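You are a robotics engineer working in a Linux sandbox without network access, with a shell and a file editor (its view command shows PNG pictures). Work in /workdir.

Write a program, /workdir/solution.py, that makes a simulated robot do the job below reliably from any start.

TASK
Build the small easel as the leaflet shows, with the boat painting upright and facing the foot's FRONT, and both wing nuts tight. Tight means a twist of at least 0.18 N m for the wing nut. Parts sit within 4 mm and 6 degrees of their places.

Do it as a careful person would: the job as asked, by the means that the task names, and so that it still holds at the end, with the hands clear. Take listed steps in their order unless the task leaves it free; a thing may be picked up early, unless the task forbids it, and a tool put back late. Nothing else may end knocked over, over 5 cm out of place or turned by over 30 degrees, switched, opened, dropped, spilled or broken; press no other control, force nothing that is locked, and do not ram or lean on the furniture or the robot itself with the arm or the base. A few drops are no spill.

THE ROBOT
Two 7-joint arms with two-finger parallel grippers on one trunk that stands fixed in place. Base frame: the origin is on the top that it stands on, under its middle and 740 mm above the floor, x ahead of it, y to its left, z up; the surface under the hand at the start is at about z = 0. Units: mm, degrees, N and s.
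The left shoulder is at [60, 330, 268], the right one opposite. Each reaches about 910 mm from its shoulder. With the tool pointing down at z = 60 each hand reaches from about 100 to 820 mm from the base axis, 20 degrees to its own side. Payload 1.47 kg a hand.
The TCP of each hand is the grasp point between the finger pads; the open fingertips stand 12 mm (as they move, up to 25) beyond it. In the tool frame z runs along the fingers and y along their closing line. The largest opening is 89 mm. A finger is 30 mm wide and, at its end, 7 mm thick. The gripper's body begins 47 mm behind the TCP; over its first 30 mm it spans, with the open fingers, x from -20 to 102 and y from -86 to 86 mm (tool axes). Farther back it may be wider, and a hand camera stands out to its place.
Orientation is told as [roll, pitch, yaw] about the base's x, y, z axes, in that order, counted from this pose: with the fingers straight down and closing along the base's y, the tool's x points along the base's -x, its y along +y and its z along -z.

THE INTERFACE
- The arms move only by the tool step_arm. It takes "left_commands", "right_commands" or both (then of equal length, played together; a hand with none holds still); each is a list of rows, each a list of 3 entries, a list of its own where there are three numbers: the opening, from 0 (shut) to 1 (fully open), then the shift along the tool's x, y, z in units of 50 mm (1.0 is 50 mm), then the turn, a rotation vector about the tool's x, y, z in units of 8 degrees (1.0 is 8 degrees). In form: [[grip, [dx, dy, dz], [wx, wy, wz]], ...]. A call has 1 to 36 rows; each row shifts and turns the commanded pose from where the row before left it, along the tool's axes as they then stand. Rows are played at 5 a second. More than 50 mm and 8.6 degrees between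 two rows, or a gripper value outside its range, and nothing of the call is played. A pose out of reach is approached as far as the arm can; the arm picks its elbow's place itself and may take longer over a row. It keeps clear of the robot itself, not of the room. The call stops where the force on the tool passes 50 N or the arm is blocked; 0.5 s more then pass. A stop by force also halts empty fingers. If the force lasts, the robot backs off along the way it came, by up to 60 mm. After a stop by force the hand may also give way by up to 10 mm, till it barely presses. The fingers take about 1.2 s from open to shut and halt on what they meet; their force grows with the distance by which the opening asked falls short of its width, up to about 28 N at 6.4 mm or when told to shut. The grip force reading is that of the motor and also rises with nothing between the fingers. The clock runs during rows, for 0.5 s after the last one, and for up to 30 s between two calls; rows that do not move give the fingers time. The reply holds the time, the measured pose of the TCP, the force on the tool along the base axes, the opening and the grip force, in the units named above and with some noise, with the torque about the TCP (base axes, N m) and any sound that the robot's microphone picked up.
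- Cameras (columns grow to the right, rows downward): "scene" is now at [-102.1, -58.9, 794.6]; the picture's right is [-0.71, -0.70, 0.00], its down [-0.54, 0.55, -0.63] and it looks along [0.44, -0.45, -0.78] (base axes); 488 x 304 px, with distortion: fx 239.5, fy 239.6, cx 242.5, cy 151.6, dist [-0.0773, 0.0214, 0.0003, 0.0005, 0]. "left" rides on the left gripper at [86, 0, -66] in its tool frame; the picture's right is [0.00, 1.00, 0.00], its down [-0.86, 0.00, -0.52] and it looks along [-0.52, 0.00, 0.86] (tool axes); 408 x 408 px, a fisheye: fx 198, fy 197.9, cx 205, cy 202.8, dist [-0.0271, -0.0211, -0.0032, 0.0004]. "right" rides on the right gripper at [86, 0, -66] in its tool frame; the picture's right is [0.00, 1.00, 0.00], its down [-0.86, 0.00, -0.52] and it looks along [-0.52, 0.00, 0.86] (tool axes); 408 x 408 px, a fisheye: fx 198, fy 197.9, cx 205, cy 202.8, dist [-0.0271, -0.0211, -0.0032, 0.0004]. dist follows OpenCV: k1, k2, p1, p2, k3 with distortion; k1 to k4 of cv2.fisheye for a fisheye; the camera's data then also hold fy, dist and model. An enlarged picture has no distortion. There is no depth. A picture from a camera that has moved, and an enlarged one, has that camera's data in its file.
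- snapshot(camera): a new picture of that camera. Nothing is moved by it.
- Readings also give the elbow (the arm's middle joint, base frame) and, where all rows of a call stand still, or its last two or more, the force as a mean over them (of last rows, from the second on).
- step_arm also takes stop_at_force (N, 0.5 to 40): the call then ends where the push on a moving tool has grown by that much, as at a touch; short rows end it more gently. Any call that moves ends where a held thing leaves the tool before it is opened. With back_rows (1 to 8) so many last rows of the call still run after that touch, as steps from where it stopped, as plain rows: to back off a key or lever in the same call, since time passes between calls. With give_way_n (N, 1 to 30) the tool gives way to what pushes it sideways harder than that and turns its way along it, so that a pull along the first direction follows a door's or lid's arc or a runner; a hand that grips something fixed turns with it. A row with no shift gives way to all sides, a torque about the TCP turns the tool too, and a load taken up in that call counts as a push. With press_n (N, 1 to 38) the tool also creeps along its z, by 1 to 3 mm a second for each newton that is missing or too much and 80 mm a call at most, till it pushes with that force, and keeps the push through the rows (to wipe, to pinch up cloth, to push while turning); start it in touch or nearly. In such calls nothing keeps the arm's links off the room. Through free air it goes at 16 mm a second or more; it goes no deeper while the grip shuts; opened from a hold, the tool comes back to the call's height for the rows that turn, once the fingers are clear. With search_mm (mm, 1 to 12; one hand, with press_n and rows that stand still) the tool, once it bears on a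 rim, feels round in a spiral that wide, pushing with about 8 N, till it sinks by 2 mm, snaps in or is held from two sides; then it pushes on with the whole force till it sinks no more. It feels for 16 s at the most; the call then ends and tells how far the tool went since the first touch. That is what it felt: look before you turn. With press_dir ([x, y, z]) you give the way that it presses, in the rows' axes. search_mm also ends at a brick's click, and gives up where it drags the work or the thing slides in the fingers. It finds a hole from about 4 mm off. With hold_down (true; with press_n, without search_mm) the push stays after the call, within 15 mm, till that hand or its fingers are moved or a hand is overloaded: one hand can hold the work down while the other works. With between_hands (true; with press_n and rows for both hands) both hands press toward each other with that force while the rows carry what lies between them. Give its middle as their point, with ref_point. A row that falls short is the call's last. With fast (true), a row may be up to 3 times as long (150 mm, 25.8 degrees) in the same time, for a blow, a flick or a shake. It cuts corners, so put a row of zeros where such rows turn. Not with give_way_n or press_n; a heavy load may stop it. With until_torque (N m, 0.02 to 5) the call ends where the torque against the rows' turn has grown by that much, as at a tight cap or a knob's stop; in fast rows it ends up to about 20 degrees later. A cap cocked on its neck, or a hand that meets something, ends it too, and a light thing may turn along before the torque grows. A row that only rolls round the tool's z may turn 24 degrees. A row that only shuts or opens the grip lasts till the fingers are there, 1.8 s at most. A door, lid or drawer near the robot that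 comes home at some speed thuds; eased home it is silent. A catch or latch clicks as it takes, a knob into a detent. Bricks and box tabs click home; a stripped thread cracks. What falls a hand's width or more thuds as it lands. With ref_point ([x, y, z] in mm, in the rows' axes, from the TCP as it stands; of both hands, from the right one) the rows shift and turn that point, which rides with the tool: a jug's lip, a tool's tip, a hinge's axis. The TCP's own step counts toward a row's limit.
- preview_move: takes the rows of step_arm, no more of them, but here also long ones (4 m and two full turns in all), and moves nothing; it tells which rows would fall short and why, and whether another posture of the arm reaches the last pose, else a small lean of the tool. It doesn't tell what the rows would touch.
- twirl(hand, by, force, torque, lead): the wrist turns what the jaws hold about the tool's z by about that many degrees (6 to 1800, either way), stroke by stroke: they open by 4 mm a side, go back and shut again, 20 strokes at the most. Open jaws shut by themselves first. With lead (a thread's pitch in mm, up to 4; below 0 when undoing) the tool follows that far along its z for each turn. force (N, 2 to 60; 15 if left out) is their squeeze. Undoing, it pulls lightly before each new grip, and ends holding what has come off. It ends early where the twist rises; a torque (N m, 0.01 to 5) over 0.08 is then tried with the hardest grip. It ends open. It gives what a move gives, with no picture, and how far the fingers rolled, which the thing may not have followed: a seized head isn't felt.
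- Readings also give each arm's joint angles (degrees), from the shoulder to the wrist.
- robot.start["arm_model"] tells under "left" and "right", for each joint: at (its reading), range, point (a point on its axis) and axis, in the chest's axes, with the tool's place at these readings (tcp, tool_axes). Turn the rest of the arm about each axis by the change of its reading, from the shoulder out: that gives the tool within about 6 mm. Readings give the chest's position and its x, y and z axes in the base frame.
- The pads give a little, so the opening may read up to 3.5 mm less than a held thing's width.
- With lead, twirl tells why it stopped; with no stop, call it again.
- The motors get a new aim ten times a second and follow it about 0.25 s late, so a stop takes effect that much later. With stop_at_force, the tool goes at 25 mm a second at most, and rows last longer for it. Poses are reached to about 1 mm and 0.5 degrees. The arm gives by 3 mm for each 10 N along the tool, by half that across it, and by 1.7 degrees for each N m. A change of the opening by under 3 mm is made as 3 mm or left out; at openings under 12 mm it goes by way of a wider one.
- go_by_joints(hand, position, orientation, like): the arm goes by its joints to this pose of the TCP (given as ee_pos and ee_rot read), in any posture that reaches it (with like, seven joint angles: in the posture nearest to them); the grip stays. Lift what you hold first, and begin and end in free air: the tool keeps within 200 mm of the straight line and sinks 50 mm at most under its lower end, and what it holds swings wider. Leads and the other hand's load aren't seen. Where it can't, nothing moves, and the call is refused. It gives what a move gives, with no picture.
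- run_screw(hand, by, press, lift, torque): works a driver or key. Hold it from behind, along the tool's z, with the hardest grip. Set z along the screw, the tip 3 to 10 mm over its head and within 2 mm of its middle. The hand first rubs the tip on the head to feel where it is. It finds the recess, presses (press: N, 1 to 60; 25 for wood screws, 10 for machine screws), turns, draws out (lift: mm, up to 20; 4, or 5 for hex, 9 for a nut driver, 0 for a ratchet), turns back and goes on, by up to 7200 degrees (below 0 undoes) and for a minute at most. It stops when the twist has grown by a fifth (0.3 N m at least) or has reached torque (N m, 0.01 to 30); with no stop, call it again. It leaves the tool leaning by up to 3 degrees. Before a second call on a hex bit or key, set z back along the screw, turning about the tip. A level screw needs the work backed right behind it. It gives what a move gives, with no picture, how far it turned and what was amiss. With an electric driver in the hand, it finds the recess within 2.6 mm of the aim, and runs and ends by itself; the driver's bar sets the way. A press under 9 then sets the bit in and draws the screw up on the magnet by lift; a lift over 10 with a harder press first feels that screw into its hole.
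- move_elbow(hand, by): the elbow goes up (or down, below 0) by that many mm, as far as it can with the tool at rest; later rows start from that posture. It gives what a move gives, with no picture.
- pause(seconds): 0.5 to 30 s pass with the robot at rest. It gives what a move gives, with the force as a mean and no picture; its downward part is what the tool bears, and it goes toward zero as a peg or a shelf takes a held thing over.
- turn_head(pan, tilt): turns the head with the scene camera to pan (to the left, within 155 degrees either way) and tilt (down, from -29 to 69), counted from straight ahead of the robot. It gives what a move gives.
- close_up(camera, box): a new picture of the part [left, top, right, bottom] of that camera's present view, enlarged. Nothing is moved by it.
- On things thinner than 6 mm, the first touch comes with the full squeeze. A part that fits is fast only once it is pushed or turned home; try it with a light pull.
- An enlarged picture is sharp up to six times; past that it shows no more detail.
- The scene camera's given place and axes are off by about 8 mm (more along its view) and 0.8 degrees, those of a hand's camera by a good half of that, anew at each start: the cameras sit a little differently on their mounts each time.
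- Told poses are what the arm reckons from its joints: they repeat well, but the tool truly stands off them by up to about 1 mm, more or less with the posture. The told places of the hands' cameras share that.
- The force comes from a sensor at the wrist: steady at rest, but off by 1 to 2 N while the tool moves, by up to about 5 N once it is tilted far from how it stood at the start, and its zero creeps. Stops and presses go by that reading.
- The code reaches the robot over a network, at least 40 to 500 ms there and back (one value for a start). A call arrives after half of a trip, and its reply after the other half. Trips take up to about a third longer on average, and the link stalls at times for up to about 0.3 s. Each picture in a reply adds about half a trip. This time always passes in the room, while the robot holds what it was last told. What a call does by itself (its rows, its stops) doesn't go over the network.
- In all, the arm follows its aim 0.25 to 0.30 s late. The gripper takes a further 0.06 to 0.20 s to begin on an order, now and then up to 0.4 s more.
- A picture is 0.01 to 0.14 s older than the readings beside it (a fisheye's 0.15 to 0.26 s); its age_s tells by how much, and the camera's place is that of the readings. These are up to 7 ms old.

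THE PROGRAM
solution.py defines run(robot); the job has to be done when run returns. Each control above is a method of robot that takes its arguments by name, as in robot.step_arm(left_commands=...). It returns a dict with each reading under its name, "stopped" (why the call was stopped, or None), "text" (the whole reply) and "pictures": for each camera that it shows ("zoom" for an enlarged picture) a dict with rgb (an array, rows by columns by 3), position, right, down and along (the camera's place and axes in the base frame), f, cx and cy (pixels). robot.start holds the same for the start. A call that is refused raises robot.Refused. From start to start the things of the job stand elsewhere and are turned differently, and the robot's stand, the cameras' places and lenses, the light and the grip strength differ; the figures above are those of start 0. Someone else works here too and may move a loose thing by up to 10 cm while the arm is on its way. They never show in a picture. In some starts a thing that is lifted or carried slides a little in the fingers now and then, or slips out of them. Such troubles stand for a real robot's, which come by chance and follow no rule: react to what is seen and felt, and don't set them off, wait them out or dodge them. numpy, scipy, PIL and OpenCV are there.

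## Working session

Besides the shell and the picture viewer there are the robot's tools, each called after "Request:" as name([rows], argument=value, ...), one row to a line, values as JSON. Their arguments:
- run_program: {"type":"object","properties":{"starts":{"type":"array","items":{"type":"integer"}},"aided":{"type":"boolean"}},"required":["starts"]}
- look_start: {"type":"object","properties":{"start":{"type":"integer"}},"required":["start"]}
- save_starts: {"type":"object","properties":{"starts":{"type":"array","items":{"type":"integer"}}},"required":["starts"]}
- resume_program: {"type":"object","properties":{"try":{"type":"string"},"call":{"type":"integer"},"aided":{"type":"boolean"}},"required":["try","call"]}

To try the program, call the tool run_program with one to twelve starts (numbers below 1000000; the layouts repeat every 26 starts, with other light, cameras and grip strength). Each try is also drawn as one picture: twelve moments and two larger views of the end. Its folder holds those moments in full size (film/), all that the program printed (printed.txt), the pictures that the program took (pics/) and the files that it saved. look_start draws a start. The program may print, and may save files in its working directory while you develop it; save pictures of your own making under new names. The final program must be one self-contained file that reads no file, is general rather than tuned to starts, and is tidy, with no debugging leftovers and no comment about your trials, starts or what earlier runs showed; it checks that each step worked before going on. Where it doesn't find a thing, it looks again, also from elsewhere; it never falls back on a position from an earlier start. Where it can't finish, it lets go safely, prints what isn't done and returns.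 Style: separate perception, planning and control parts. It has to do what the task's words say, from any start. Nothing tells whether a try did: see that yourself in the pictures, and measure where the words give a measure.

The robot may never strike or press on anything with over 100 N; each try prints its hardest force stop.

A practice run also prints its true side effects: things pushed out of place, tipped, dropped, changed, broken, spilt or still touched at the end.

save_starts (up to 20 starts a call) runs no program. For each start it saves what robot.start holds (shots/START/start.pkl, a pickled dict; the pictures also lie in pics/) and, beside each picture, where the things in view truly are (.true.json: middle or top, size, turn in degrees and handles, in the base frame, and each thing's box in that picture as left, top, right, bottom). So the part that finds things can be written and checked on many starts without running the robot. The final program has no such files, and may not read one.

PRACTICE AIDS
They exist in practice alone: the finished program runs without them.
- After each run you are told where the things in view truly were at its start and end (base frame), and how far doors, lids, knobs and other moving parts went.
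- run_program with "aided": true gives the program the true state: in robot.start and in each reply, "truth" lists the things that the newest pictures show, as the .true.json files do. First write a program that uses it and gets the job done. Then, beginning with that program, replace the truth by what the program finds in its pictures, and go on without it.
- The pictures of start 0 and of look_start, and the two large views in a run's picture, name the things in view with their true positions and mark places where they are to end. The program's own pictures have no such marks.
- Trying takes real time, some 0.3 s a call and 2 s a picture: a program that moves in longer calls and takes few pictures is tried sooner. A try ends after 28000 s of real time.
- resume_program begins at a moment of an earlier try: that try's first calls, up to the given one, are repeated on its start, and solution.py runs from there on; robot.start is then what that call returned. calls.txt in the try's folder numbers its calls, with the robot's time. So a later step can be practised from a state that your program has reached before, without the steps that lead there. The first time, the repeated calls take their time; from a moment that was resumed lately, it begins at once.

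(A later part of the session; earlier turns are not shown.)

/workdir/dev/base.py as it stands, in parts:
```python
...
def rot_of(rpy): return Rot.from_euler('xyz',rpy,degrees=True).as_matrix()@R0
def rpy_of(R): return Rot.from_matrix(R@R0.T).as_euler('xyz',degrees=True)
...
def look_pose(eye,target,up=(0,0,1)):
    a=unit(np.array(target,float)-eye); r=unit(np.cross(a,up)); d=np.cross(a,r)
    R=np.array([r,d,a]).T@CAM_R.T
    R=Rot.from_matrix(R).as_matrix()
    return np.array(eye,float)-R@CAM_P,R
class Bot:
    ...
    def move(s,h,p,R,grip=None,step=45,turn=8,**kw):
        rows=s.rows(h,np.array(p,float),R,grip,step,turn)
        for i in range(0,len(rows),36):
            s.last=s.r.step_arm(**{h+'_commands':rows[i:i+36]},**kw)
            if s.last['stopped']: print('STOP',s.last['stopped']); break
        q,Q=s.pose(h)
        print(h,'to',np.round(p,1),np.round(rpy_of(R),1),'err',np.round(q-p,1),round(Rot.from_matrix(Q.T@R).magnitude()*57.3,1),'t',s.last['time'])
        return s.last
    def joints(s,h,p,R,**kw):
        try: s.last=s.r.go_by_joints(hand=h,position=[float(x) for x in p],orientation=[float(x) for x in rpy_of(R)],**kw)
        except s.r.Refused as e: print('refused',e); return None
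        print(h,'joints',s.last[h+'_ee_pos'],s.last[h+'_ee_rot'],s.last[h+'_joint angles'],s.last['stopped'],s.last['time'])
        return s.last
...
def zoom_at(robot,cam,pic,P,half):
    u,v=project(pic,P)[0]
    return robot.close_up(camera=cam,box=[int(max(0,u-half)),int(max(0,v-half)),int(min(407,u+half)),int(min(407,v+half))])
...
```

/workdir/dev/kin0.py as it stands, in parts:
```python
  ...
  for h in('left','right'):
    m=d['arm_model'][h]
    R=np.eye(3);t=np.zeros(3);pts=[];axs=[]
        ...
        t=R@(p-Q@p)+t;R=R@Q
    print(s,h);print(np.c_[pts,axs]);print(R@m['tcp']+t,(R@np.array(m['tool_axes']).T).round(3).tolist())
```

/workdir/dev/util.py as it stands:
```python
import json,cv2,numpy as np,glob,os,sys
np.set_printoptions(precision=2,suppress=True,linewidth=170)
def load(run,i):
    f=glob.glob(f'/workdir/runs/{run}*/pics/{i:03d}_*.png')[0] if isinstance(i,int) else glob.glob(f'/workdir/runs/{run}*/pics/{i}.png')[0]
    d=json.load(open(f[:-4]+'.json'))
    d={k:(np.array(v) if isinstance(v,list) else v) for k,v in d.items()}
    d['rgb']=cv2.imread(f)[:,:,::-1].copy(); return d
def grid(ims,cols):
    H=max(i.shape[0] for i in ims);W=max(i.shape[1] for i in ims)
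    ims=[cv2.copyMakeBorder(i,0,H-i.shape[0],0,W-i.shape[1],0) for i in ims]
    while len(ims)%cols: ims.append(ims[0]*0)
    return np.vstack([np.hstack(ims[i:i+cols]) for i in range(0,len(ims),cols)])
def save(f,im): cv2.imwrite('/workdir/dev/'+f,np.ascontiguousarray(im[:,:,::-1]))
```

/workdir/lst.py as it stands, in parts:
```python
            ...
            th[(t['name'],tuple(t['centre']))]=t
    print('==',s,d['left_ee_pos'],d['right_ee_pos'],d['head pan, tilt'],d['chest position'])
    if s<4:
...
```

View /workdir/dev/m.png

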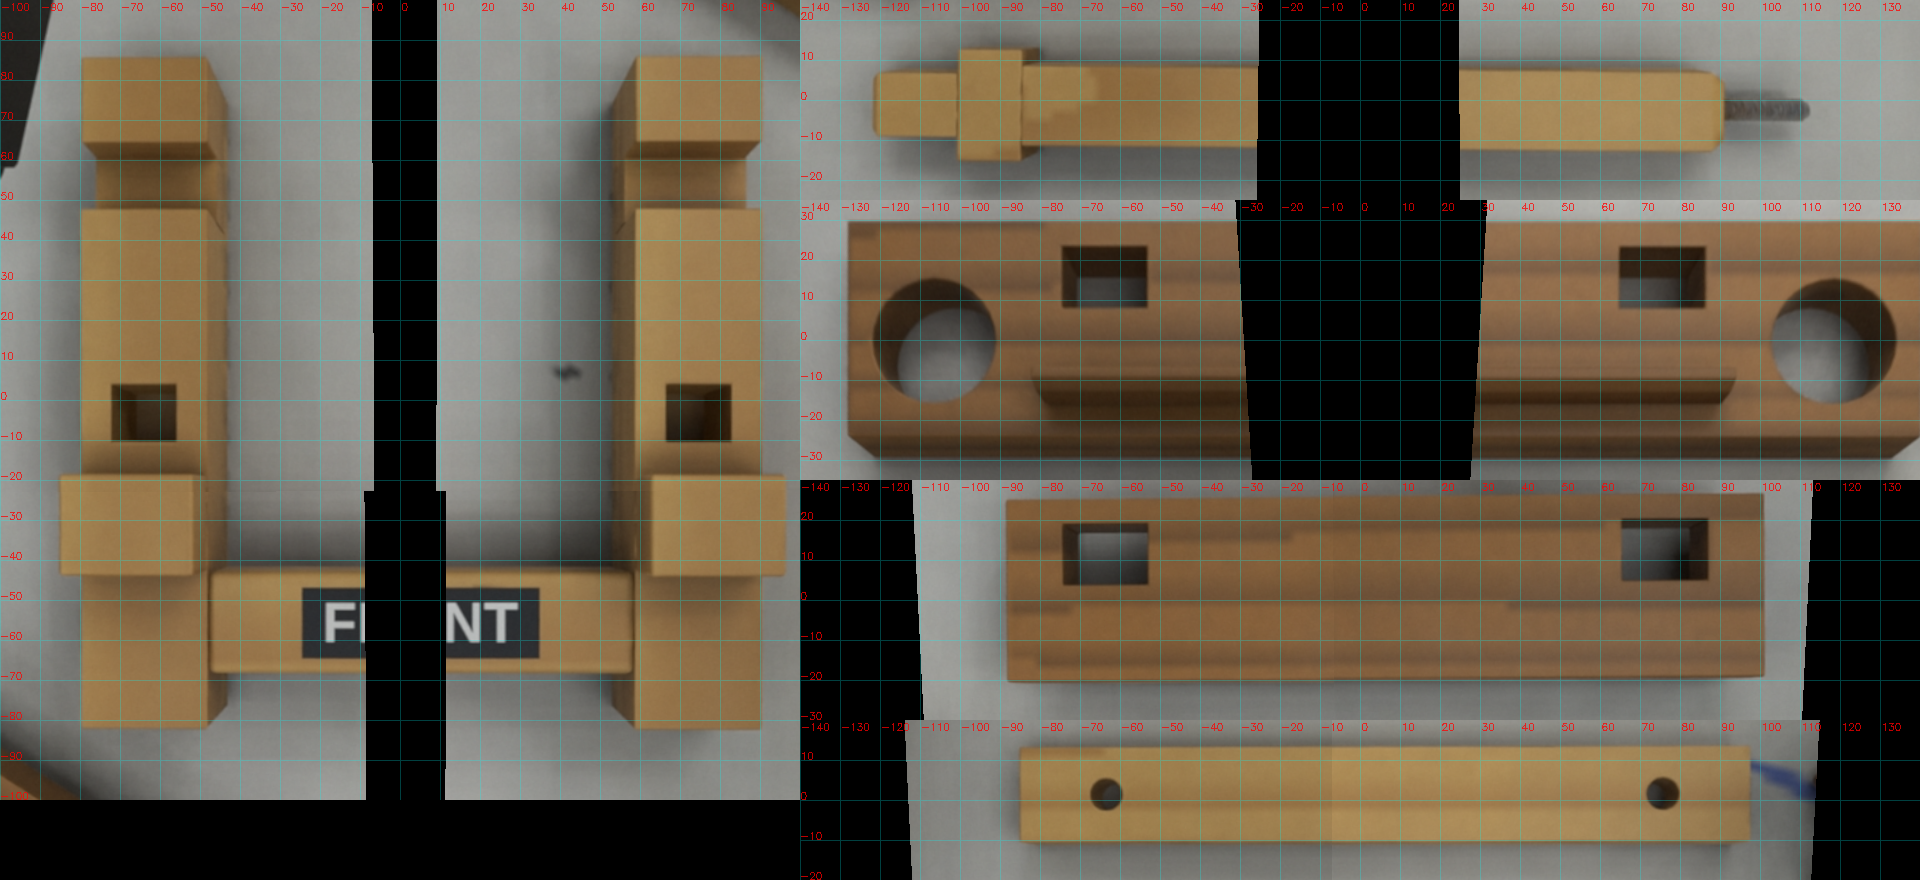

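```bash
mkdir -p /workdir/dev/src; cd /workdir/dev; cat > src/a_geometry.py <<'E'
import itertools
from dataclasses import dataclass, field

import cv2
import numpy as np
from scipy.spatial import ConvexHull
from scipy.spatial.transform import Rotation

# ======================================================================================
# Geometry. Poses are 4 x 4 matrices; lengths are in mm and angles in degrees.
# ======================================================================================

X, Y, Z = np.eye(3)
TOOL_DOWN = np.diag([-1.0, 1.0, -1.0])


def unit(v):
    v = np.asarray(v, float)
    return v / (np.linalg.norm(v, axis=-1, keepdims=True) + 1e-12)


def pose(place=(0, 0, 0), axes=None):
    T = np.eye(4)
    T[:3, 3] = place
    if axes is not None:
        T[:3, :3] = axes
    return T


def shift(x=0.0, y=0.0, z=0.0):
    return pose((x, y, z))


def turn(axis, degrees=1.0):
    return pose(axes=Rotation.from_rotvec(np.asarray(axis, float) * degrees, degrees=True).as_matrix())


def inverse(T):
    return pose(-T[:3, :3].T @ T[:3, 3], T[:3, :3].T)


def apply(T, points):
    return np.asarray(points, float) @ T[:3, :3].T + T[:3, 3]


def rotation_vector(T):
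    return Rotation.from_matrix(T[:3, :3]).as_rotvec(degrees=True)


def twist_pose(twist):
    """The pose for a small motion given as three shifts and a rotation vector."""
    return pose(twist[:3], turn(twist[3:])[:3, :3])


def pose_twist(T):
    return np.r_[T[:3, 3], rotation_vector(T)]


def apart(A, B):
    """The distance and the angle between two poses."""
    return np.linalg.norm(A[:3, 3] - B[:3, 3]), np.linalg.norm(rotation_vector(inverse(A) @ B))


def between(A, B, share):
    place = A[:3, 3] + share * (B[:3, 3] - A[:3, 3])
    return pose(place, (A @ turn(rotation_vector(inverse(A) @ B), share))[:3, :3])


def bearing(v):
    return np.degrees(np.arctan2(v[1], v[0]))


def box(x0, x1, y0, y1, z0, z1):
    return np.array([sorted((x0, x1)), sorted((y0, y1)), sorted((z0, z1))], float)


def box_corners(b):
    return np.array(list(itertools.product(*b)))


def both_sides(*boxes):
    """The boxes and their mirror images about x = 0."""
    return list(boxes) + [box(*-b[0], *b[1], *b[2]) for b in boxes]


def ring(radius, z, x=0.0, y=0.0, count=16):
    a = np.arange(count) * 2 * np.pi / count
    return np.c_[x + radius * np.cos(a), y + radius * np.sin(a), np.full(count, z)]
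E
cat > src/b_shapes.py <<'E'


# ======================================================================================
# Shapes: what the things look like and how much room they take
# ======================================================================================

class Shape:
    """Convex solids, with points along their edges for matching against pictures.

    A row of `edges` holds a point, its tangent, the normals of the two faces that meet
    there, and its kind.
    """

    RIDGE, GROOVE, ROUND, PRINT = range(4)

    def __init__(self, spacing=2.5):
        self.spacing = spacing
        self.edges = np.zeros((0, 13))
        self.solids = []
        self.planes = []
        self.boxes = []

    def add_solid(self, corners):
        corners = np.asarray(corners, float)
        self.solids.append(corners)
        self.planes.append(np.unique(ConvexHull(corners).equations.round(5), axis=0))
        self.boxes.append(np.c_[corners.min(0), corners.max(0)])
        return self

    def add_line(self, a, b, first, second, kind=RIDGE):
        a, b = np.asarray(a, float), np.asarray(b, float)
        length = np.linalg.norm(b - a)
        count = int(np.clip(length / self.spacing, min(length / 1.5, 6), 30))
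        if length > 2.5:
            inset = min(1.5, length / 4) / length
            points = a + np.linspace(inset, 1 - inset, count)[:, None] * (b - a)
            rest = np.r_[unit(b - a), unit(first), unit(second), kind]
            self.edges = np.vstack([self.edges, np.c_[points, np.tile(rest, (count, 1))]])
        return self

    def add_blocks(self, blocks, holes=()):
        """The union of the boxes in `blocks`, less the boxes in `holes`."""
        cuts = [np.unique([b[k] for b in list(blocks) + list(holes)]) for k in range(3)]
        middles = np.stack(np.meshgrid(*[(c[1:] + c[:-1]) / 2 for c in cuts], indexing='ij'), -1)

        def within(boxes):
            return sum(((middles > b[:, 0]) & (middles < b[:, 1])).all(-1) for b in boxes) > 0

        filled = np.pad(within(blocks) & ~np.bool_(within(holes)), 1)
        for k in range(3):
            i, j = (k + 1) % 3, (k + 2) % 3
            cells = filled.transpose(i, j, k)
            for a, b in itertools.product(range(len(cuts[i])), range(len(cuts[j]))):
                around = [tuple(cells[a:a + 2, b:b + 2, c + 1].ravel()) for c in range(len(cuts[k]) - 1)]
                for quarters, run in itertools.groupby(enumerate(around), key=lambda item: item[1]):
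                    if sum(quarters) % 2:
                        run = [c for c, _ in run]
                        ridge = sum(quarters) == 1
                        odd = quarters.index(ridge)
                        sign = 1 if ridge else -1
                        ends = np.zeros((2, 3))
                        ends[:, i], ends[:, j], ends[:, k] = cuts[i][a], cuts[j][b], cuts[k][[run[0], run[-1] + 1]]
                        self.add_line(*ends, np.eye(3)[i] * sign * (1 - odd // 2 * 2),
                                      np.eye(3)[j] * sign * (1 - odd % 2 * 2), self.RIDGE if ridge else self.GROOVE)
        for b in blocks:
            self.add_solid(box_corners(b))
        return self

    def add_circle(self, radius, z, facing, outward=1, x=0.0, y=0.0):
        """The rim where a level face (facing up: 1, down: -1) meets a round wall."""
        count = int(np.clip(radius * 5, 16, 48))
        radial = ring(1, 0, count=count)
        rows = np.c_[ring(radius, z, x, y, count), np.cross(Z, radial), np.tile(Z * facing, (count, 1)),
                     radial * outward, np.full(count, self.RIDGE)]
        self.edges = np.vstack([self.edges, rows])
        return self

    def add_cylinder(self, radius, z0, z1, rims=(-1, 1), solid=True):
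        sides = ring(1, 0, count=24)
        half = turn(Z, 7.5)
        for side in sides:
            self.add_line(side * radius + Z * z0, side * radius + Z * z1,
                          apply(half, side), apply(inverse(half), side), self.ROUND)
        for facing in rims:
            self.add_circle(radius, z1 if facing > 0 else z0, facing)
        return self.add_solid(np.vstack([ring(radius, z, count=12) for z in (z0, z1)])) if solid else self

    def add_plate(self, outline, thickness):
        """A convex outline of (x, z) points, drawn out along y."""
        outline = np.insert(np.asarray(outline, float), 1, 0, axis=1)
        along = unit(np.roll(outline, -1, 0) - outline)
        normals = np.cross(along, Y)
        normals *= np.sign(np.sum(normals * (outline - outline.mean(0)), 1))[:, None]
        half = Y * thickness / 2
        for k, corner in enumerate(outline):
            self.add_line(corner - half, corner + half, normals[k - 1], normals[k])
            for side in (half, -half):
                self.add_line(corner + side, outline[(k + 1) % len(outline)] + side, side, normals[k])
        return self.add_solid(np.vstack([outline - half, outline + half]))

    def add_print(self, corners, normal):
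        for a, b in zip(corners, np.roll(corners, -1, 0)):
            self.add_line(a, b, normal, normal, self.PRINT)
        return self

    def drop_edges(self, unwanted):
        self.edges = self.edges[~unwanted(*self.edges[:, :3].T)]
        return self

    @property
    def corners(self):
        return np.vstack(self.solids)

    def hides(self, points, eye):
        """Which of the points lie behind a solid as seen from the eye (all in the shape's frame)."""
        hidden = np.zeros(len(points), bool)
        rays = eye - points
        for planes in self.planes:
            height = points @ planes[:, :3].T + planes[:, 3] + 0.15
            rate = rays @ planes[:, :3].T
            crossing = -height / np.where(np.abs(rate) < 1e-9, 1e-9, rate)
            enter = np.where(rate < -1e-9, crossing, 0).max(1)
            leave = np.where(rate > -1e-9, crossing, 1).min(1)
            hidden |= enter < leave
        return hidden
E
cat > models0.py <<'E'
def foot_shape():
    s = Shape().add_blocks(both_sides(box(54, 86, -85, 85, 0, 28), box(54, 86, -45, -21, 28, 44)) + [box(-54, 54, -71, -45, 0.01, 26)],
                           both_sides(box(61.8, 78.2, -12.2, 2.2, 6, 28), box(54, 86, 46.8, 63.2, 14, 28)))
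    return s.add_print(np.array([[-30, -67, 26], [30, -67, 26], [30, -49, 26], [-30, -49, 26]]), Z)
def rail_shape():
    return Shape().add_blocks([box(-86, 86, -8, 8, 12, 26), box(-53, 53, -8, 8, 0, 12)])
def upright_shape():
    s = Shape().add_blocks([box(-8, 8, -7, 7, 0, 22), box(-14, 14, -7, 7, 22, 38), box(-10, 10, -7, 7, 38, 216)])
    return s.add_cylinder(3, 216, 238, rims=(1,))
def ledge_shape():
    s = Shape().add_blocks([box(-135, 135, -27, 27, 0, 14), box(-84, 84, -19, -13, 14, 21)], both_sides(box(59.3, 80.7, 5.3, 20.7, 0, 14)))
    for x in (-113, 113):
        s.add_circle(15.5, 14, 1, -1, x, -3)
    return s
def clamp_shape():
    return Shape().add_blocks([box(-95, 95, -23, 23, 8, 22)], both_sides(box(59.3, 80.7, 1.3, 16.7, 8, 22)))
def head_shape():
    s = Shape().add_blocks([box(-92, 92, -12, 12, 0, 12)])
    for x in (-70, 70):
        s.add_circle(4, 12, 1, -1, x)
    return s
E
cat > src/d_vision.py <<'E'


# ======================================================================================
# Perception, part 1: pictures, and fitting shapes to their edges
# ======================================================================================

class View:
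    """A picture with its camera. `mount` is how the camera truly sits against its told pose."""

    def __init__(self, picture, mount=None, blockers=()):
        self.picture = picture
        self.rgb = picture['rgb']
        self.told = pose(picture['position'], np.c_[picture['right'], picture['down'], picture['along']])
        self.mount = np.eye(4) if mount is None else mount
        self.blockers = list(blockers)
        self.size = np.array(self.rgb.shape[1::-1])
        colour = np.log(cv2.GaussianBlur(self.rgb.astype(np.float32), (0, 0), 0.7) + 12)
        red, green, blue = colour.transpose(2, 0, 1)
        self.channels = np.dstack([(red + green + blue) / 3, red - blue, green - (red + blue) / 2])

    @property
    def camera(self):
        return self.told @ self.mount

    def pixels(self, local):
        """Where points, given in the camera's frame, lie in the picture."""
        p = self.picture
        x, y, z = np.moveaxis(local, -1, 0)
        if p.get('model') == 'fisheye':
            r = np.hypot(x, y) + 1e-9
            t = np.minimum(np.arctan2(r, z), 1.3)
            gain = t * np.polyval(np.r_[p['dist'][::-1], 1], t * t) / r
        else:
            gain = 1 / np.maximum(z, 1e-3)
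            if 'dist' in p:
                r2 = np.minimum((x * x + y * y) * gain * gain, 2.5)
                gain = gain * (1 + p['dist'][0] * r2 + p['dist'][1] * r2 * r2)
        return np.stack([p['f'] * x * gain + p['cx'], p.get('fy', p['f']) * y * gain + p['cy']], -1)

    def project(self, points):
        return self.pixels(apply(inverse(self.camera), points))

    def within(self, pixels, border=3):
        inside = ((pixels > border) & (pixels < self.size - 1 - border)).all(-1)
        if self.picture.get('model') == 'fisheye':
            inside &= np.linalg.norm(pixels - self.size / 2, axis=-1) < self.size[0] / 2 - 6 - border
        return inside

    def clear(self, points, things=()):
        """Which points are hidden neither by the gripper nor by the (shape, pose) pairs."""
        seen = np.ones(len(points), bool)
        for shape, T in self.blockers + list(things):
            back = inverse(T)
            seen[seen] = ~shape.hides(apply(back, points[seen]), apply(back, self.camera[:3, 3]))
        return seen

    def sample(self, pixels):
        flat = np.clip(pixels, -9, 9999).astype(np.float32).reshape(len(pixels), -1, 2)
        values = cv2.remap(self.channels, flat[..., 0], flat[..., 1], cv2.INTER_LINEAR, borderMode=cv2.BORDER_REPLICATE)
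        return values.reshape(pixels.shape[:-1] + (3,))


class EdgeScan:
    """The edges of a shape that a view should show, with the picture's contrast across each."""

    STEPS_PER_PIXEL = 2

    def __init__(self, view, shape, T, reach, others=()):
        edges = shape.edges
        to_camera = inverse(view.camera) @ T
        eye = inverse(to_camera)[:3, 3]
        sight = unit(eye - edges[:, :3])
        first, second = np.sum(edges[:, 6:9] * sight, 1), np.sum(edges[:, 9:12] * sight, 1)
        kind = edges[:, 12]
        outline = (first * second < 0) & (kind != Shape.GROOVE)
        keep = np.where(outline, (np.maximum(first, second) > 0.08) | (kind == Shape.ROUND),
                        (np.minimum(first, second) > 0.08) & (kind != Shape.ROUND))
        keep &= np.abs(np.sum(edges[:, 3:6] * sight, 1)) < 0.96
        local = apply(to_camera, edges[:, :3])
        keep &= (local[:, 2] > 5) & view.within(view.pixels(local))
        keep[keep] = ~shape.hides(edges[keep, :3], eye)
        keep[keep] = view.clear(apply(T, edges[keep, :3]), others)
        self.view, self.count = view, int(keep.sum())
        self.points, self.outline, self.local = edges[keep, :3], outline[keep], local[keep]
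        if not self.count:
            return
        edges = edges[keep]
        self.pixels = view.pixels(self.local)
        slope = np.stack([view.pixels(self.local + 0.01 * axis) - self.pixels for axis in np.eye(3)], -1) / 0.01
        along = unit(np.einsum('nij,nj->ni', slope, edges[:, 3:6] @ to_camera[:3, :3].T))
        self.normals = np.c_[-along[:, 1], along[:, 0]]
        across = np.einsum('ni,nij->nj', self.normals, slope)
        outward = np.sum(across * ((edges[:, 6:9] + edges[:, 9:12]) @ to_camera[:3, :3].T), 1)
        flip = np.where(outward < 0, -1.0, 1.0)[:, None]
        self.normals, across = self.normals * flip, across * flip
        self.scale = np.linalg.norm(across, axis=1)
        in_part = across @ to_camera[:3, :3]
        self.by_pose = np.c_[in_part, np.radians(np.cross(self.points, in_part))]
        self.by_mount = -np.c_[across, np.radians(np.cross(self.local, across))]
        self._read(along, int(np.clip(np.ceil(reach * np.median(self.scale)), 3, 60)))

    def _read(self, along, half):
        k = self.STEPS_PER_PIXEL
        offsets = np.arange(-(half + 1) * k, (half + 1) * k + 1) / k
        lines = self.pixels[:, None] + offsets[:, None] * self.normals[:, None]
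        profile = sum(self.view.sample(lines + side * along[:, None]) for side in (-1.5, 0, 1.5)) / 3
        self.offsets = offsets[k:-k]
        self.profile = profile[:, k:-k]
        change = profile[:, 2 * k:] - profile[:, :-2 * k]
        self.contrast = np.sqrt(change ** 2 @ np.array([1.0, 1.0, 1.0]))
        self.contrast *= self.view.within(lines[:, k:-k], 1)

    def nearest(self, spread):
        """For each point the likeliest edge: its offset in pixels and how far it can be trusted."""
        c = self.contrast
        peak = np.zeros_like(c, bool)
        peak[:, 1:-1] = (c[:, 1:-1] >= c[:, :-2]) & (c[:, 1:-1] > c[:, 2:])
        width = np.maximum(spread * self.scale, 1.2)[:, None]
        merit = peak * np.clip(c - 0.02, 0, 0.25) * np.exp(-0.5 * (self.offsets / width) ** 2)
        best = np.clip(merit.argmax(1), 1, c.shape[1] - 2)
        rows = np.arange(self.count)
        before, at, after = (c[rows, best + d] for d in (-1, 0, 1))
        fine = np.clip(0.5 * (before - after) / np.minimum(before - 2 * at + after, -1e-9), -1, 1)
        trust = np.clip((at - 0.025) / 0.08, 0, 1) * (merit.max(1) > 1e-4)
        return self.offsets[best] + fine / self.STEPS_PER_PIXEL, trust
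E
cat > lib0.py <<'E'
for f in ('src/a_geometry.py','src/b_shapes.py','src/d_vision.py','models0.py'): exec(open('/workdir/dev/'+f).read())
from util import *
def draw(view,items):
    im=cv2.resize(view.rgb,None,fx=2,fy=2,interpolation=cv2.INTER_CUBIC)
    for sh,T in items:
        sc=EdgeScan(view,sh,T,2)
        if sc.count:
            for p,o in zip(sc.pixels,sc.outline): cv2.circle(im,tuple(np.round((p*2+0.5)*8).astype(int)),8,(0,255,0) if o else (0,128,255),-1,cv2.LINE_AA,3)
    return im
E
cat > dims.py <<'E'
from lib0 import *
def bundle(objs,mount,free_dims=True,sched=(8,6,4,3,2,1.5,1,.7,.5,.5,.5,.5),fix_mount=False):
    # objs: name, shape, T, views
    for it,sp in enumerate(sched):
        keys=[];rows=[]
        for k,o in enumerate(objs):
            for vi,v in enumerate(o['views']):
                v.mount=mount
                sc=EdgeScan(v,o['shape'],o['T'],sp*2.5)
                if not sc.count: continue
                off,tr=sc.nearest(sp)
                r=off/sc.scale; w=tr/(1+(r/(sp*.7))**2)**2
                rows.append((k,sc,r,w))
        dims={}
        if free_dims and it>=3:
            for k,o in enumerate(objs):
                for ax,val,sym in o.get('dims',[]): dims[(k,ax,val,sym)]=len(dims)
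        n=6+6*len(objs)+len(dims); H=np.zeros((n,n)); g=np.zeros(n)
        for k,sc,r,w in rows:
            J=np.zeros((sc.count,n)); J[:,:6]=sc.by_mount/sc.scale[:,None]; J[:,6+6*k:12+6*k]=sc.by_pose/sc.scale[:,None]
            cur=objs[k].setdefault('cur',{})
            for (kk,ax,val,sym),j in dims.items():
                if kk!=k: continue
                c=sc.points[:,ax]; vv=cur.get((ax,val),val)
                m=np.abs((np.abs(c) if sym else c)-vv)<1e-6
                J[m,6+6*len(objs)+j]=sc.by_pose[m,ax]/sc.scale[m]*(np.sign(c[m]) if sym else 1)
            H+=J.T@(J*w[:,None]); g+=J.T@(w*r)
        H[:6,:6]+=np.diag([.01]*3+[1]*3)*(1e9 if fix_mount else 1)
        for k,o in enumerate(objs):
            for a in range(6): H[6+6*k+a,6+6*k+a]+=1e9 if a in o.get('lock',(2,3,4)) else 1e-3
        for j in range(6+6*len(objs),n): H[j,j]+=0.5
        d=np.linalg.solve(H,g)
        mount=mount@twist_pose(d[:6])
        for k,o in enumerate(objs): o['T']=o['T']@twist_pose(d[6+6*k:12+6*k])
        for (k,ax,val,sym),j in dims.items():
            o=objs[k]; vv=o['cur'].get((ax,val),val); dd=d[6+6*len(objs)+j]; e=o['shape'].edges
            for arr in [e]+o['shape'].solids:
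                c=arr[:,ax]; m=np.abs((np.abs(c) if sym else c)-vv)<1e-6
                arr[m,ax]+=dd*(np.sign(c[m]) if sym else 1)
            o['shape'].planes=[np.unique(ConvexHull(c).equations.round(5),axis=0) for c in o['shape'].solids]
            o['cur'][(ax,val)]=vv+dd
        R=np.concatenate([r for _,_,r,_ in rows]);W=np.concatenate([w for *_,w in rows])
    print('rms',np.sqrt((R*R*W).sum()/W.sum()),'n',len(R),W.sum(),'mount',pose_twist(mount))
    for o in objs: print(o['name'],pose_twist(o['T']),{f'{"xyz"[a]}{v}':round(float(x),2) for (a,v),x in o['cur'].items()})
    return mount
def D(x=(),y=(),z=(),ys=()): return [(0,v,1) for v in x]+[(1,v,0) for v in y]+[(1,v,1) for v in ys]+[(2,v,0) for v in z]
if __name__=='__main__':
    V=lambda *a:[View(load('007',i)) for i in a]
    P=lambda x,y,a:shift(x,y)@turn(Z,a)
    objs=[dict(name='foot',shape=foot_shape(),T=P(516,-183,-104),views=V(5,6,7,8,12,13,14,15,18,19,20,21),dims=D((86,54,61.8,78.2,30),(-45,-21,-71,-12.2,2.2,46.8,63.2,-67,-49),(28,44,26,14),(85,))),
     dict(name='up',shape=upright_shape(),T=P(612,-310,134)@shift(z=7)@turn(X,-90)@shift(z=-119),lock=(1,3,5),views=V(25,26,29,30,34,35),dims=D((8,14,10),(),(22,38,216,238),(7,))),
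     dict(name='ledge',shape=ledge_shape(),T=P(749,-395,-150),views=V(38,39,43,44),dims=D((135,84,59.3,80.7),(-19,-13,5.3,20.7),(14,21),(27,))),
     dict(name='clamp',shape=clamp_shape(),T=P(446,-22,-137),views=V(47,48,52,53,56,57),dims=D((95,59.3,80.7),(1.3,16.7),(8,22),(23,))),
     dict(name='head',shape=head_shape(),T=P(340,43,-122),views=V(61,62,65),dims=D((92,),(),(12,),(12,))),]
    m=bundle(objs,np.eye(4))
    ims=[draw(o['views'][i],[(o['shape'],o['T'])]) for o,ii in zip(objs,[(0,5,8,9),(0,1,4,5),(0,3),(2,),(0,)]) for i in ii]
    save('m.png',cv2.resize(grid(ims,4),None,fx=.6,fy=.6,interpolation=cv2.INTER_AREA))
E
time python3 dims.py
```

```text
rms 0.12909576448062882 n 4297 2962.681670205691 mount [ 2.82 -1.59  0.37  0.2   0.4  -0.01]
foot [ 515.59 -183.51    0.     -0.      0.   -104.02] {'x86': 85.62, 'x54': 53.93, 'x61.8': 61.72, 'x78.2': 77.9, 'x30': 29.76, 'y-45': -44.7, 'y-21': -21.11, 'y-71': -69.94, 'y-12.2': -12.13, 'y2.2': 2.08, 'y46.8': 46.38, 'y63.2': 63.34, 'y-67': -66.6, 'y-49': -49.13, 'y85': 84.49, 'z28': 27.68, 'z44': 43.31, 'z26': 27.8, 'z14': 15.38}
up [ 696.38 -230.24    7.    -42.84  -99.9    99.9 ] {'x8': 7.84, 'x14': 13.69, 'x10': 9.94, 'y7': 6.67, 'z22': 20.54, 'z38': 36.23, 'z216': 211.7, 'z238': 234.13}
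ledge [ 748.98 -396.91   -0.      0.     -0.   -150.05] {'x135': 134.86, 'x84': 84.92, 'x59.3': 59.44, 'x80.7': 80.81, 'y-19': -19.05, 'y-13': -15.53, 'y5.3': 5.4, 'y20.7': 20.69, 'y27': 26.92, 'z14': 11.08, 'z21': 17.01}
clamp [ 445.42  -23.44    0.      0.     -0.   -136.6 ] {'x95': 94.31, 'x59.3': 59.09, 'x80.7': 80.27, 'y1.3': 1.36, 'y16.7': 16.58, 'y23': 22.7, 'z8': 8.79, 'z22': 22.12}
head [ 338.78   42.16   -0.     -0.     -0.   -121.9 ] {'x92': 91.94, 'y12': 12.0, 'z12': 9.64}
real	0m1.603s
user	0m1.961s
sys	0m0.254s
```

View /workdir/dev/m.png

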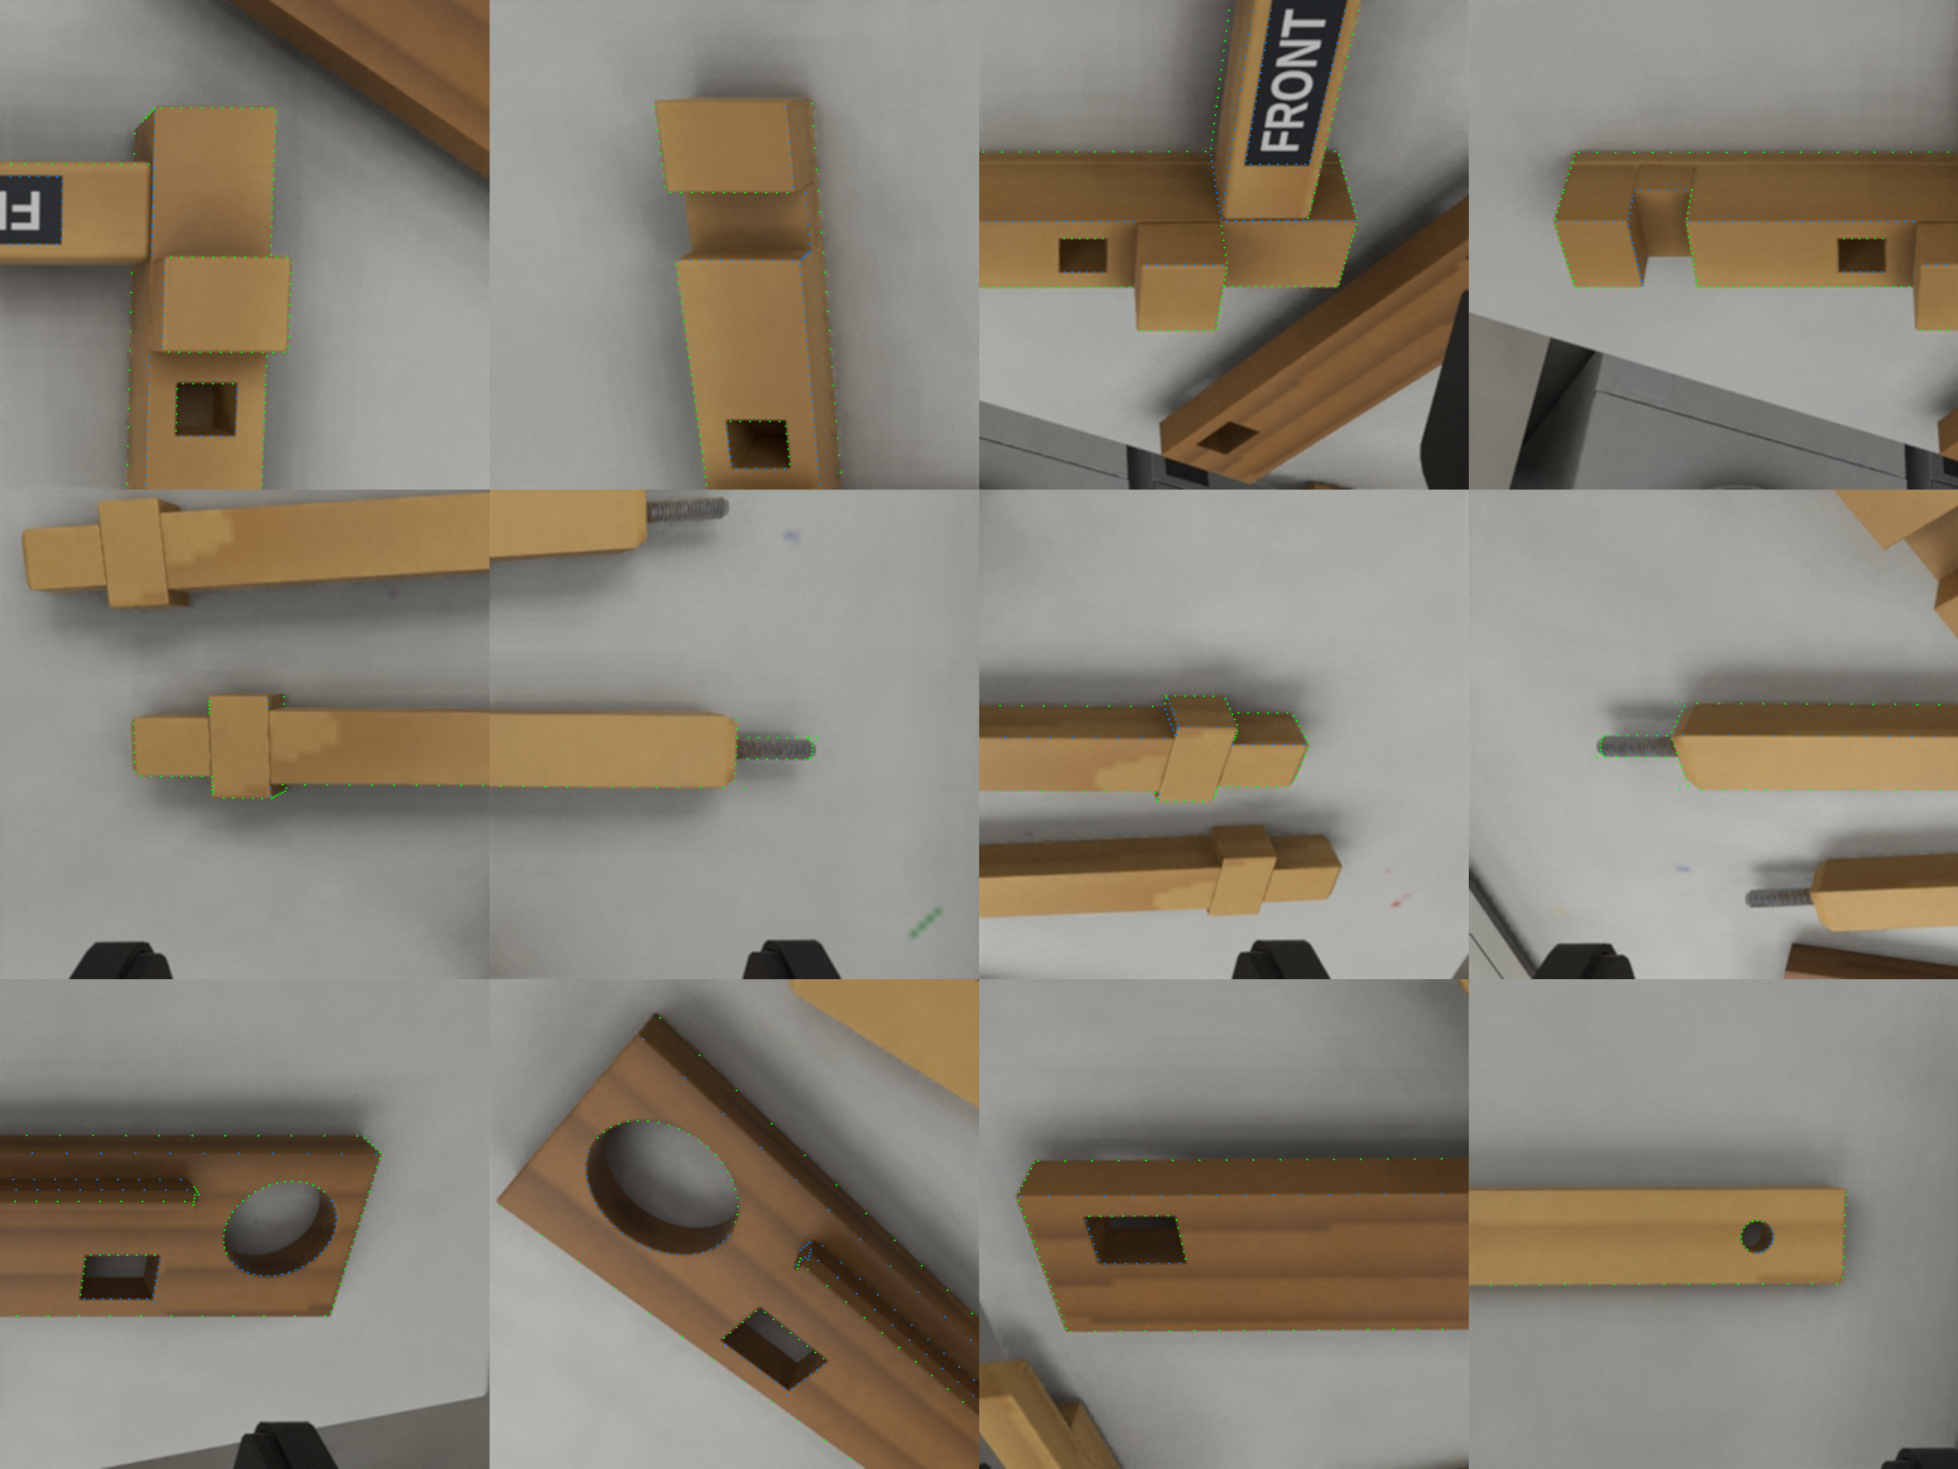

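```bash
cd /workdir/dev; cat > src/f_kinematics.py <<'E'


# ======================================================================================
# Planning, part 1: the arm's kinematics
# ======================================================================================

class Chain:
    """Forward and inverse kinematics of one arm, for many postures at once."""

    def __init__(self, readings, hand):
        model = readings['arm_model'][hand]
        chest = pose(readings['chest position'], np.array(readings['chest axes']).T)
        self.reference = np.array(model['at'], float)
        self.limits = np.array(model['range'], float)
        self.points = apply(chest, model['point'])
        self.axes = unit(np.array(model['axis']) @ chest[:3, :3].T)
        tool_axes = Rotation.from_matrix(np.array(model['tool_axes']).T).as_matrix()
        self.tool = chest @ pose(model['tcp'], tool_axes)
        self.skew = np.array([np.cross(np.eye(3), axis) for axis in self.axes])
        self.shoulder = self.points[1]

    def forward(self, postures):
        """The tool's poses, and each joint's place and axis."""
        angles = np.radians(np.atleast_2d(postures) - self.reference)
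        count = len(angles)
        R, t = np.tile(np.eye(3), (count, 1, 1)), np.zeros((count, 3))
        places, axes = np.empty((2, count, 7, 3))
        for k, (point, skew) in enumerate(zip(self.points, self.skew)):
            places[:, k], axes[:, k] = R @ point + t, R @ self.axes[k]
            a = angles[:, k, None, None]
            R = R @ (np.eye(3) + np.sin(a) * skew + (1 - np.cos(a)) * (skew @ skew))
            t = places[:, k] - R @ point
        tools = np.tile(np.eye(4), (count, 1, 1))
        tools[:, :3, :3], tools[:, :3, 3] = R @ self.tool[:3, :3], R @ self.tool[:3, 3] + t
        return tools, places, axes

    def solve(self, goals, seeds, rounds=40):
        """Postures near the seeds that reach the goals, the third joint kept; and which ones do."""
        q = np.atleast_2d(seeds).astype(float)
        goals = np.broadcast_to(goals, (len(q), 4, 4))
        error = np.zeros((len(q), 6))
        busy = np.arange(len(q))
        for _ in range(rounds):
            tools, places, axes = self.forward(q[busy])
            twist = Rotation.from_matrix(goals[busy, :3, :3] @ tools[:, :3, :3].transpose(0, 2, 1)).as_rotvec()
            error[busy] = np.c_[(goals[busy, :3, 3] - tools[:, :3, 3]) / 300, twist]
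            J = np.concatenate([np.cross(axes, tools[:, None, :3, 3] - places) / 300, axes], 2)
            J[:, 2] = 0
            size = np.linalg.norm(error[busy], axis=1)
            damping = (1e-4 + 0.05 * size ** 2)[:, None, None] * np.eye(6)
            step = J @ np.linalg.solve(J.transpose(0, 2, 1) @ J + damping, error[busy, :, None])
            q[busy] += np.degrees(np.clip(step[..., 0], -0.5, 0.5))
            busy = busy[size > 1e-4]
            if not len(busy):
                break
        return q, np.linalg.norm(error, axis=1) < 1e-3

    def slack(self, postures):
        """How far each posture is from the nearest joint limit."""
        return np.minimum(postures - self.limits[:, 0], self.limits[:, 1] - postures).min(-1)

    def seeds(self, goals, swivel=0.0):
        """Rough elbow-up postures for the goals, with the wrist bent either way."""
        goals = np.reshape(goals, (-1, 4, 4))
        wrists = goals[:, :3, 3] - 247 * goals[:, :3, 2] - self.shoulder
        side = np.sign(self.axes[0, 2])
        q = np.tile([0.0, 10, swivel, 100, 0, 60, 0], (len(goals), 1))
        q[:, 0] = side * np.degrees(np.arctan2(wrists[:, 1], wrists[:, 0])) - swivel
        span = np.clip(np.linalg.norm(wrists, axis=1), 150, 635)
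        q[:, 3] = 157 - 2 * np.degrees(np.arcsin(span / 650)) + 46
        q[:, 1] = 100 - np.degrees(np.arcsin(np.clip(wrists[:, 2] / span, -1, 1))) - 0.55 * q[:, 3]
        _, _, axes = self.forward(q)
        forearm, hinge, aim = side * axes[:, 4], axes[:, 5], goals[:, :3, 2]
        q[:, 4] = side * np.degrees(np.arctan2(np.sum(aim * hinge, 1), np.sum(aim * np.cross(hinge, forearm), 1)))
        q[:, 5] = np.degrees(np.arccos(np.clip(np.sum(aim * forearm, 1), -1, 1)))
        other = q.copy()
        other[:, 4] -= 180 * np.where(q[:, 4] > 0, 1, -1)
        other[:, 5] *= -1
        q = np.stack([q, other], 1).reshape(-1, 7)
        left = self.forward(q)[0][:, :3, :3].transpose(0, 2, 1) @ np.repeat(goals[:, :3, :3], 2, 0)
        q[:, 6] = side * np.degrees(np.arctan2(left[:, 1, 0], left[:, 0, 0]))
        return q

    def postures(self, goals, swivel=0.0):
        """For each goal two postures, and which of them reach it."""
        goals = np.reshape(goals, (-1, 4, 4))
        q, reached = self.solve(np.repeat(goals, 2, 0), self.seeds(goals, swivel))
        q = (q + 180) % 360 - 180
        return q.reshape(-1, 2, 7), (reached & (self.slack(q) > 0) & (q[:, 3] > 28)).reshape(-1, 2)
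E
cat > tk.py <<'E'
for f in ('src/a_geometry.py','src/f_kinematics.py'): exec(open('/workdir/dev/'+f).read())
import pickle,time
np.set_printoptions(precision=1,suppress=True,linewidth=170)
d=pickle.load(open('../shots/1/start.pkl','rb'))
for h in('right','left'):
  c=Chain(d,h); rng=np.random.default_rng(0)
  q=np.c_[rng.uniform(-90,90,500),rng.uniform(-50,70,500),np.zeros(500),rng.uniform(35,160,500),rng.uniform(-170,170,500),rng.uniform(-80,130,500),rng.uniform(-170,170,500)]
  T=c.forward(q)[0]; t=time.time(); Q,ok=c.postures(T); print(time.time()-t,ok.any(1).mean(),(np.abs(Q-q[:,None]).max(2).min(1)<1).mean())
  print(q[:3],c.seeds(T[:3]))
  print(c.forward([0,0,0,23,0,0,0])[1][0])
E
python3 tk.py
```

```text
0.05208730697631836 0.992 0.9
[[  24.7  -40.2    0.    36.6 -153.7  125.2   79.5]
 [ -41.4   55.     0.   138.5   53.2  -67.4 -126.6]
 [ -82.6   63.     0.    97.  -166.   112.8  151.3]] [[-151.6  -16.2    0.    47.7   18.6   99.    69.2]
 [-151.6  -16.2    0.    47.7 -161.4  -99.  -110.8]
 [ -45.9   51.5    0.   139.8 -130.2   66.8   50.9]
 [ -45.9   51.5    0.   139.8   49.8  -66.8 -129.1]
 [ -83.4   86.6    0.    73.2 -166.6  112.4  151.5]
 [ -83.4   86.6    0.    73.2   13.4 -112.4  -28.5]]
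[[  59.8 -329.9  268.1]
 [  59.8 -329.9  268.1]
 [  59.8 -329.9  561.1]
 [ 112.3 -329.9  561.1]
 [ 174.9 -329.9  906.7]
 [ 174.9 -329.9  906.7]
 [ 142.8 -329.9 1025.7]]
0.052004337310791016 0.992 0.9
[[  24.7  -40.2    0.    36.6 -153.7  125.2   79.5]
 [ -41.4   55.     0.   138.5   53.2  -67.4 -126.6]
 [ -82.6   63.     0.    97.  -166.   112.8  151.3]] [[-151.5  -16.2    0.    47.7   18.6   99.    69.3]
 [-151.5  -16.2    0.    47.7 -161.4  -99.  -110.7]
 [ -45.9   51.5    0.   139.8 -130.2   66.7   50.8]
 [ -45.9   51.5    0.   139.8   49.8  -66.7 -129.2]
 [ -83.4   86.6    0.    73.2 -166.6  112.4  151.5]
 [ -83.4   86.6    0.    73.2   13.4 -112.4  -28.5]]
[[  60.   330.1  268.1]
 [  60.   330.1  268.1]
 [  60.   330.1  561.1]
 [ 112.5  330.   561.1]
 [ 174.9  330.1  906.6]
 [ 174.9  330.1  906.6]
 [ 142.8  330.  1025.6]]
```

```bash
cd /workdir; cat dev/src/a_geometry.py dev/src/f_kinematics.py dev/base.py > dev/pre.py; cat >> dev/pre.py <<'E'
def nat(b,h,p,R,sw=0):
    c=Chain(b.r.start,h); Q,ok=c.postures(pose(p,R),sw)
    if not ok.any(): print('noik',p,rpy_of(R)); return None
    q=Q[0][ok[0]][0]; print('   want',q.round(1))
    return b.joints(h,p,R,like=q.round(2).tolist())
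E
cat dev/pre.py > solution.py; cat >> solution.py <<'E'
def run(robot):
    b=Bot(robot)
    nat(b,'left',[300,400,380],rot_of([0,0,180]))
    nat(b,'right',[450,-300,350],rot_of([0,0,170]))
    for p,r in [([450,-300,200],[0,0,170]),([450,-50,200],[0,0,170]),([600,-250,200],[0,0,120]),([600,-250,200],[0,30,120]),([450,-300,350],[0,0,170]),([450,-300,350],[0,0,170])]:
        x=b.move('right',p,rot_of(r)); print(x['right_joint angles'],x['right_elbow'])
    for i in range(4):
        x=robot.step_arm(right_commands=[[1,[0,0,0],[0,0,0]]]*5); print(x['right_ee_pos'],x['right_ee_rot'],x['right_joint angles'],x['time'])
    for i in range(5):
        x=robot.step_arm(right_commands=[[1,[0,0,0.004],[0,0,0.01]]]); print(x['right_ee_pos'],x['right_ee_rot'],x['right_joint angles'],x['time'])
    x=robot.pause(seconds=1);print(x['right_ee_pos'],x['right_ee_rot'],x['time']); b.last=x
    G=np.array([430,150,250.])
    nat(b,'left',G,rot_of([0,0,180]))
    p,R=look_pose(G+[0,-380,90],G+[0,0,70])
    nat(b,'right',p,R)
    def shot():
        pic=robot.snapshot(camera='right')['pictures']['right']; zoom_at(robot,'right',pic,G+[0,0,60],58); zoom_at(robot,'right',pic,G+[0,0,10],34)
        print('LEFT',b.last['left_ee_pos'],b.last['left_ee_rot'],b.last['left_gripper_width'])
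    shot()
    nat(b,'left',G,rot_of([0,0,90])); shot()
    for g in (0.5,0.2):
        b.last=robot.step_arm(left_commands=[[g,[0,0,0],[0,0,0]]]); print(b.last['time'],b.last['left_gripper_width'],b.last['left_finger_force']); shot()
        robot.snapshot(camera='left')
    nat(b,'left',G,rot_of([0,0,180])); shot()
E
```

```text
(no output)
```

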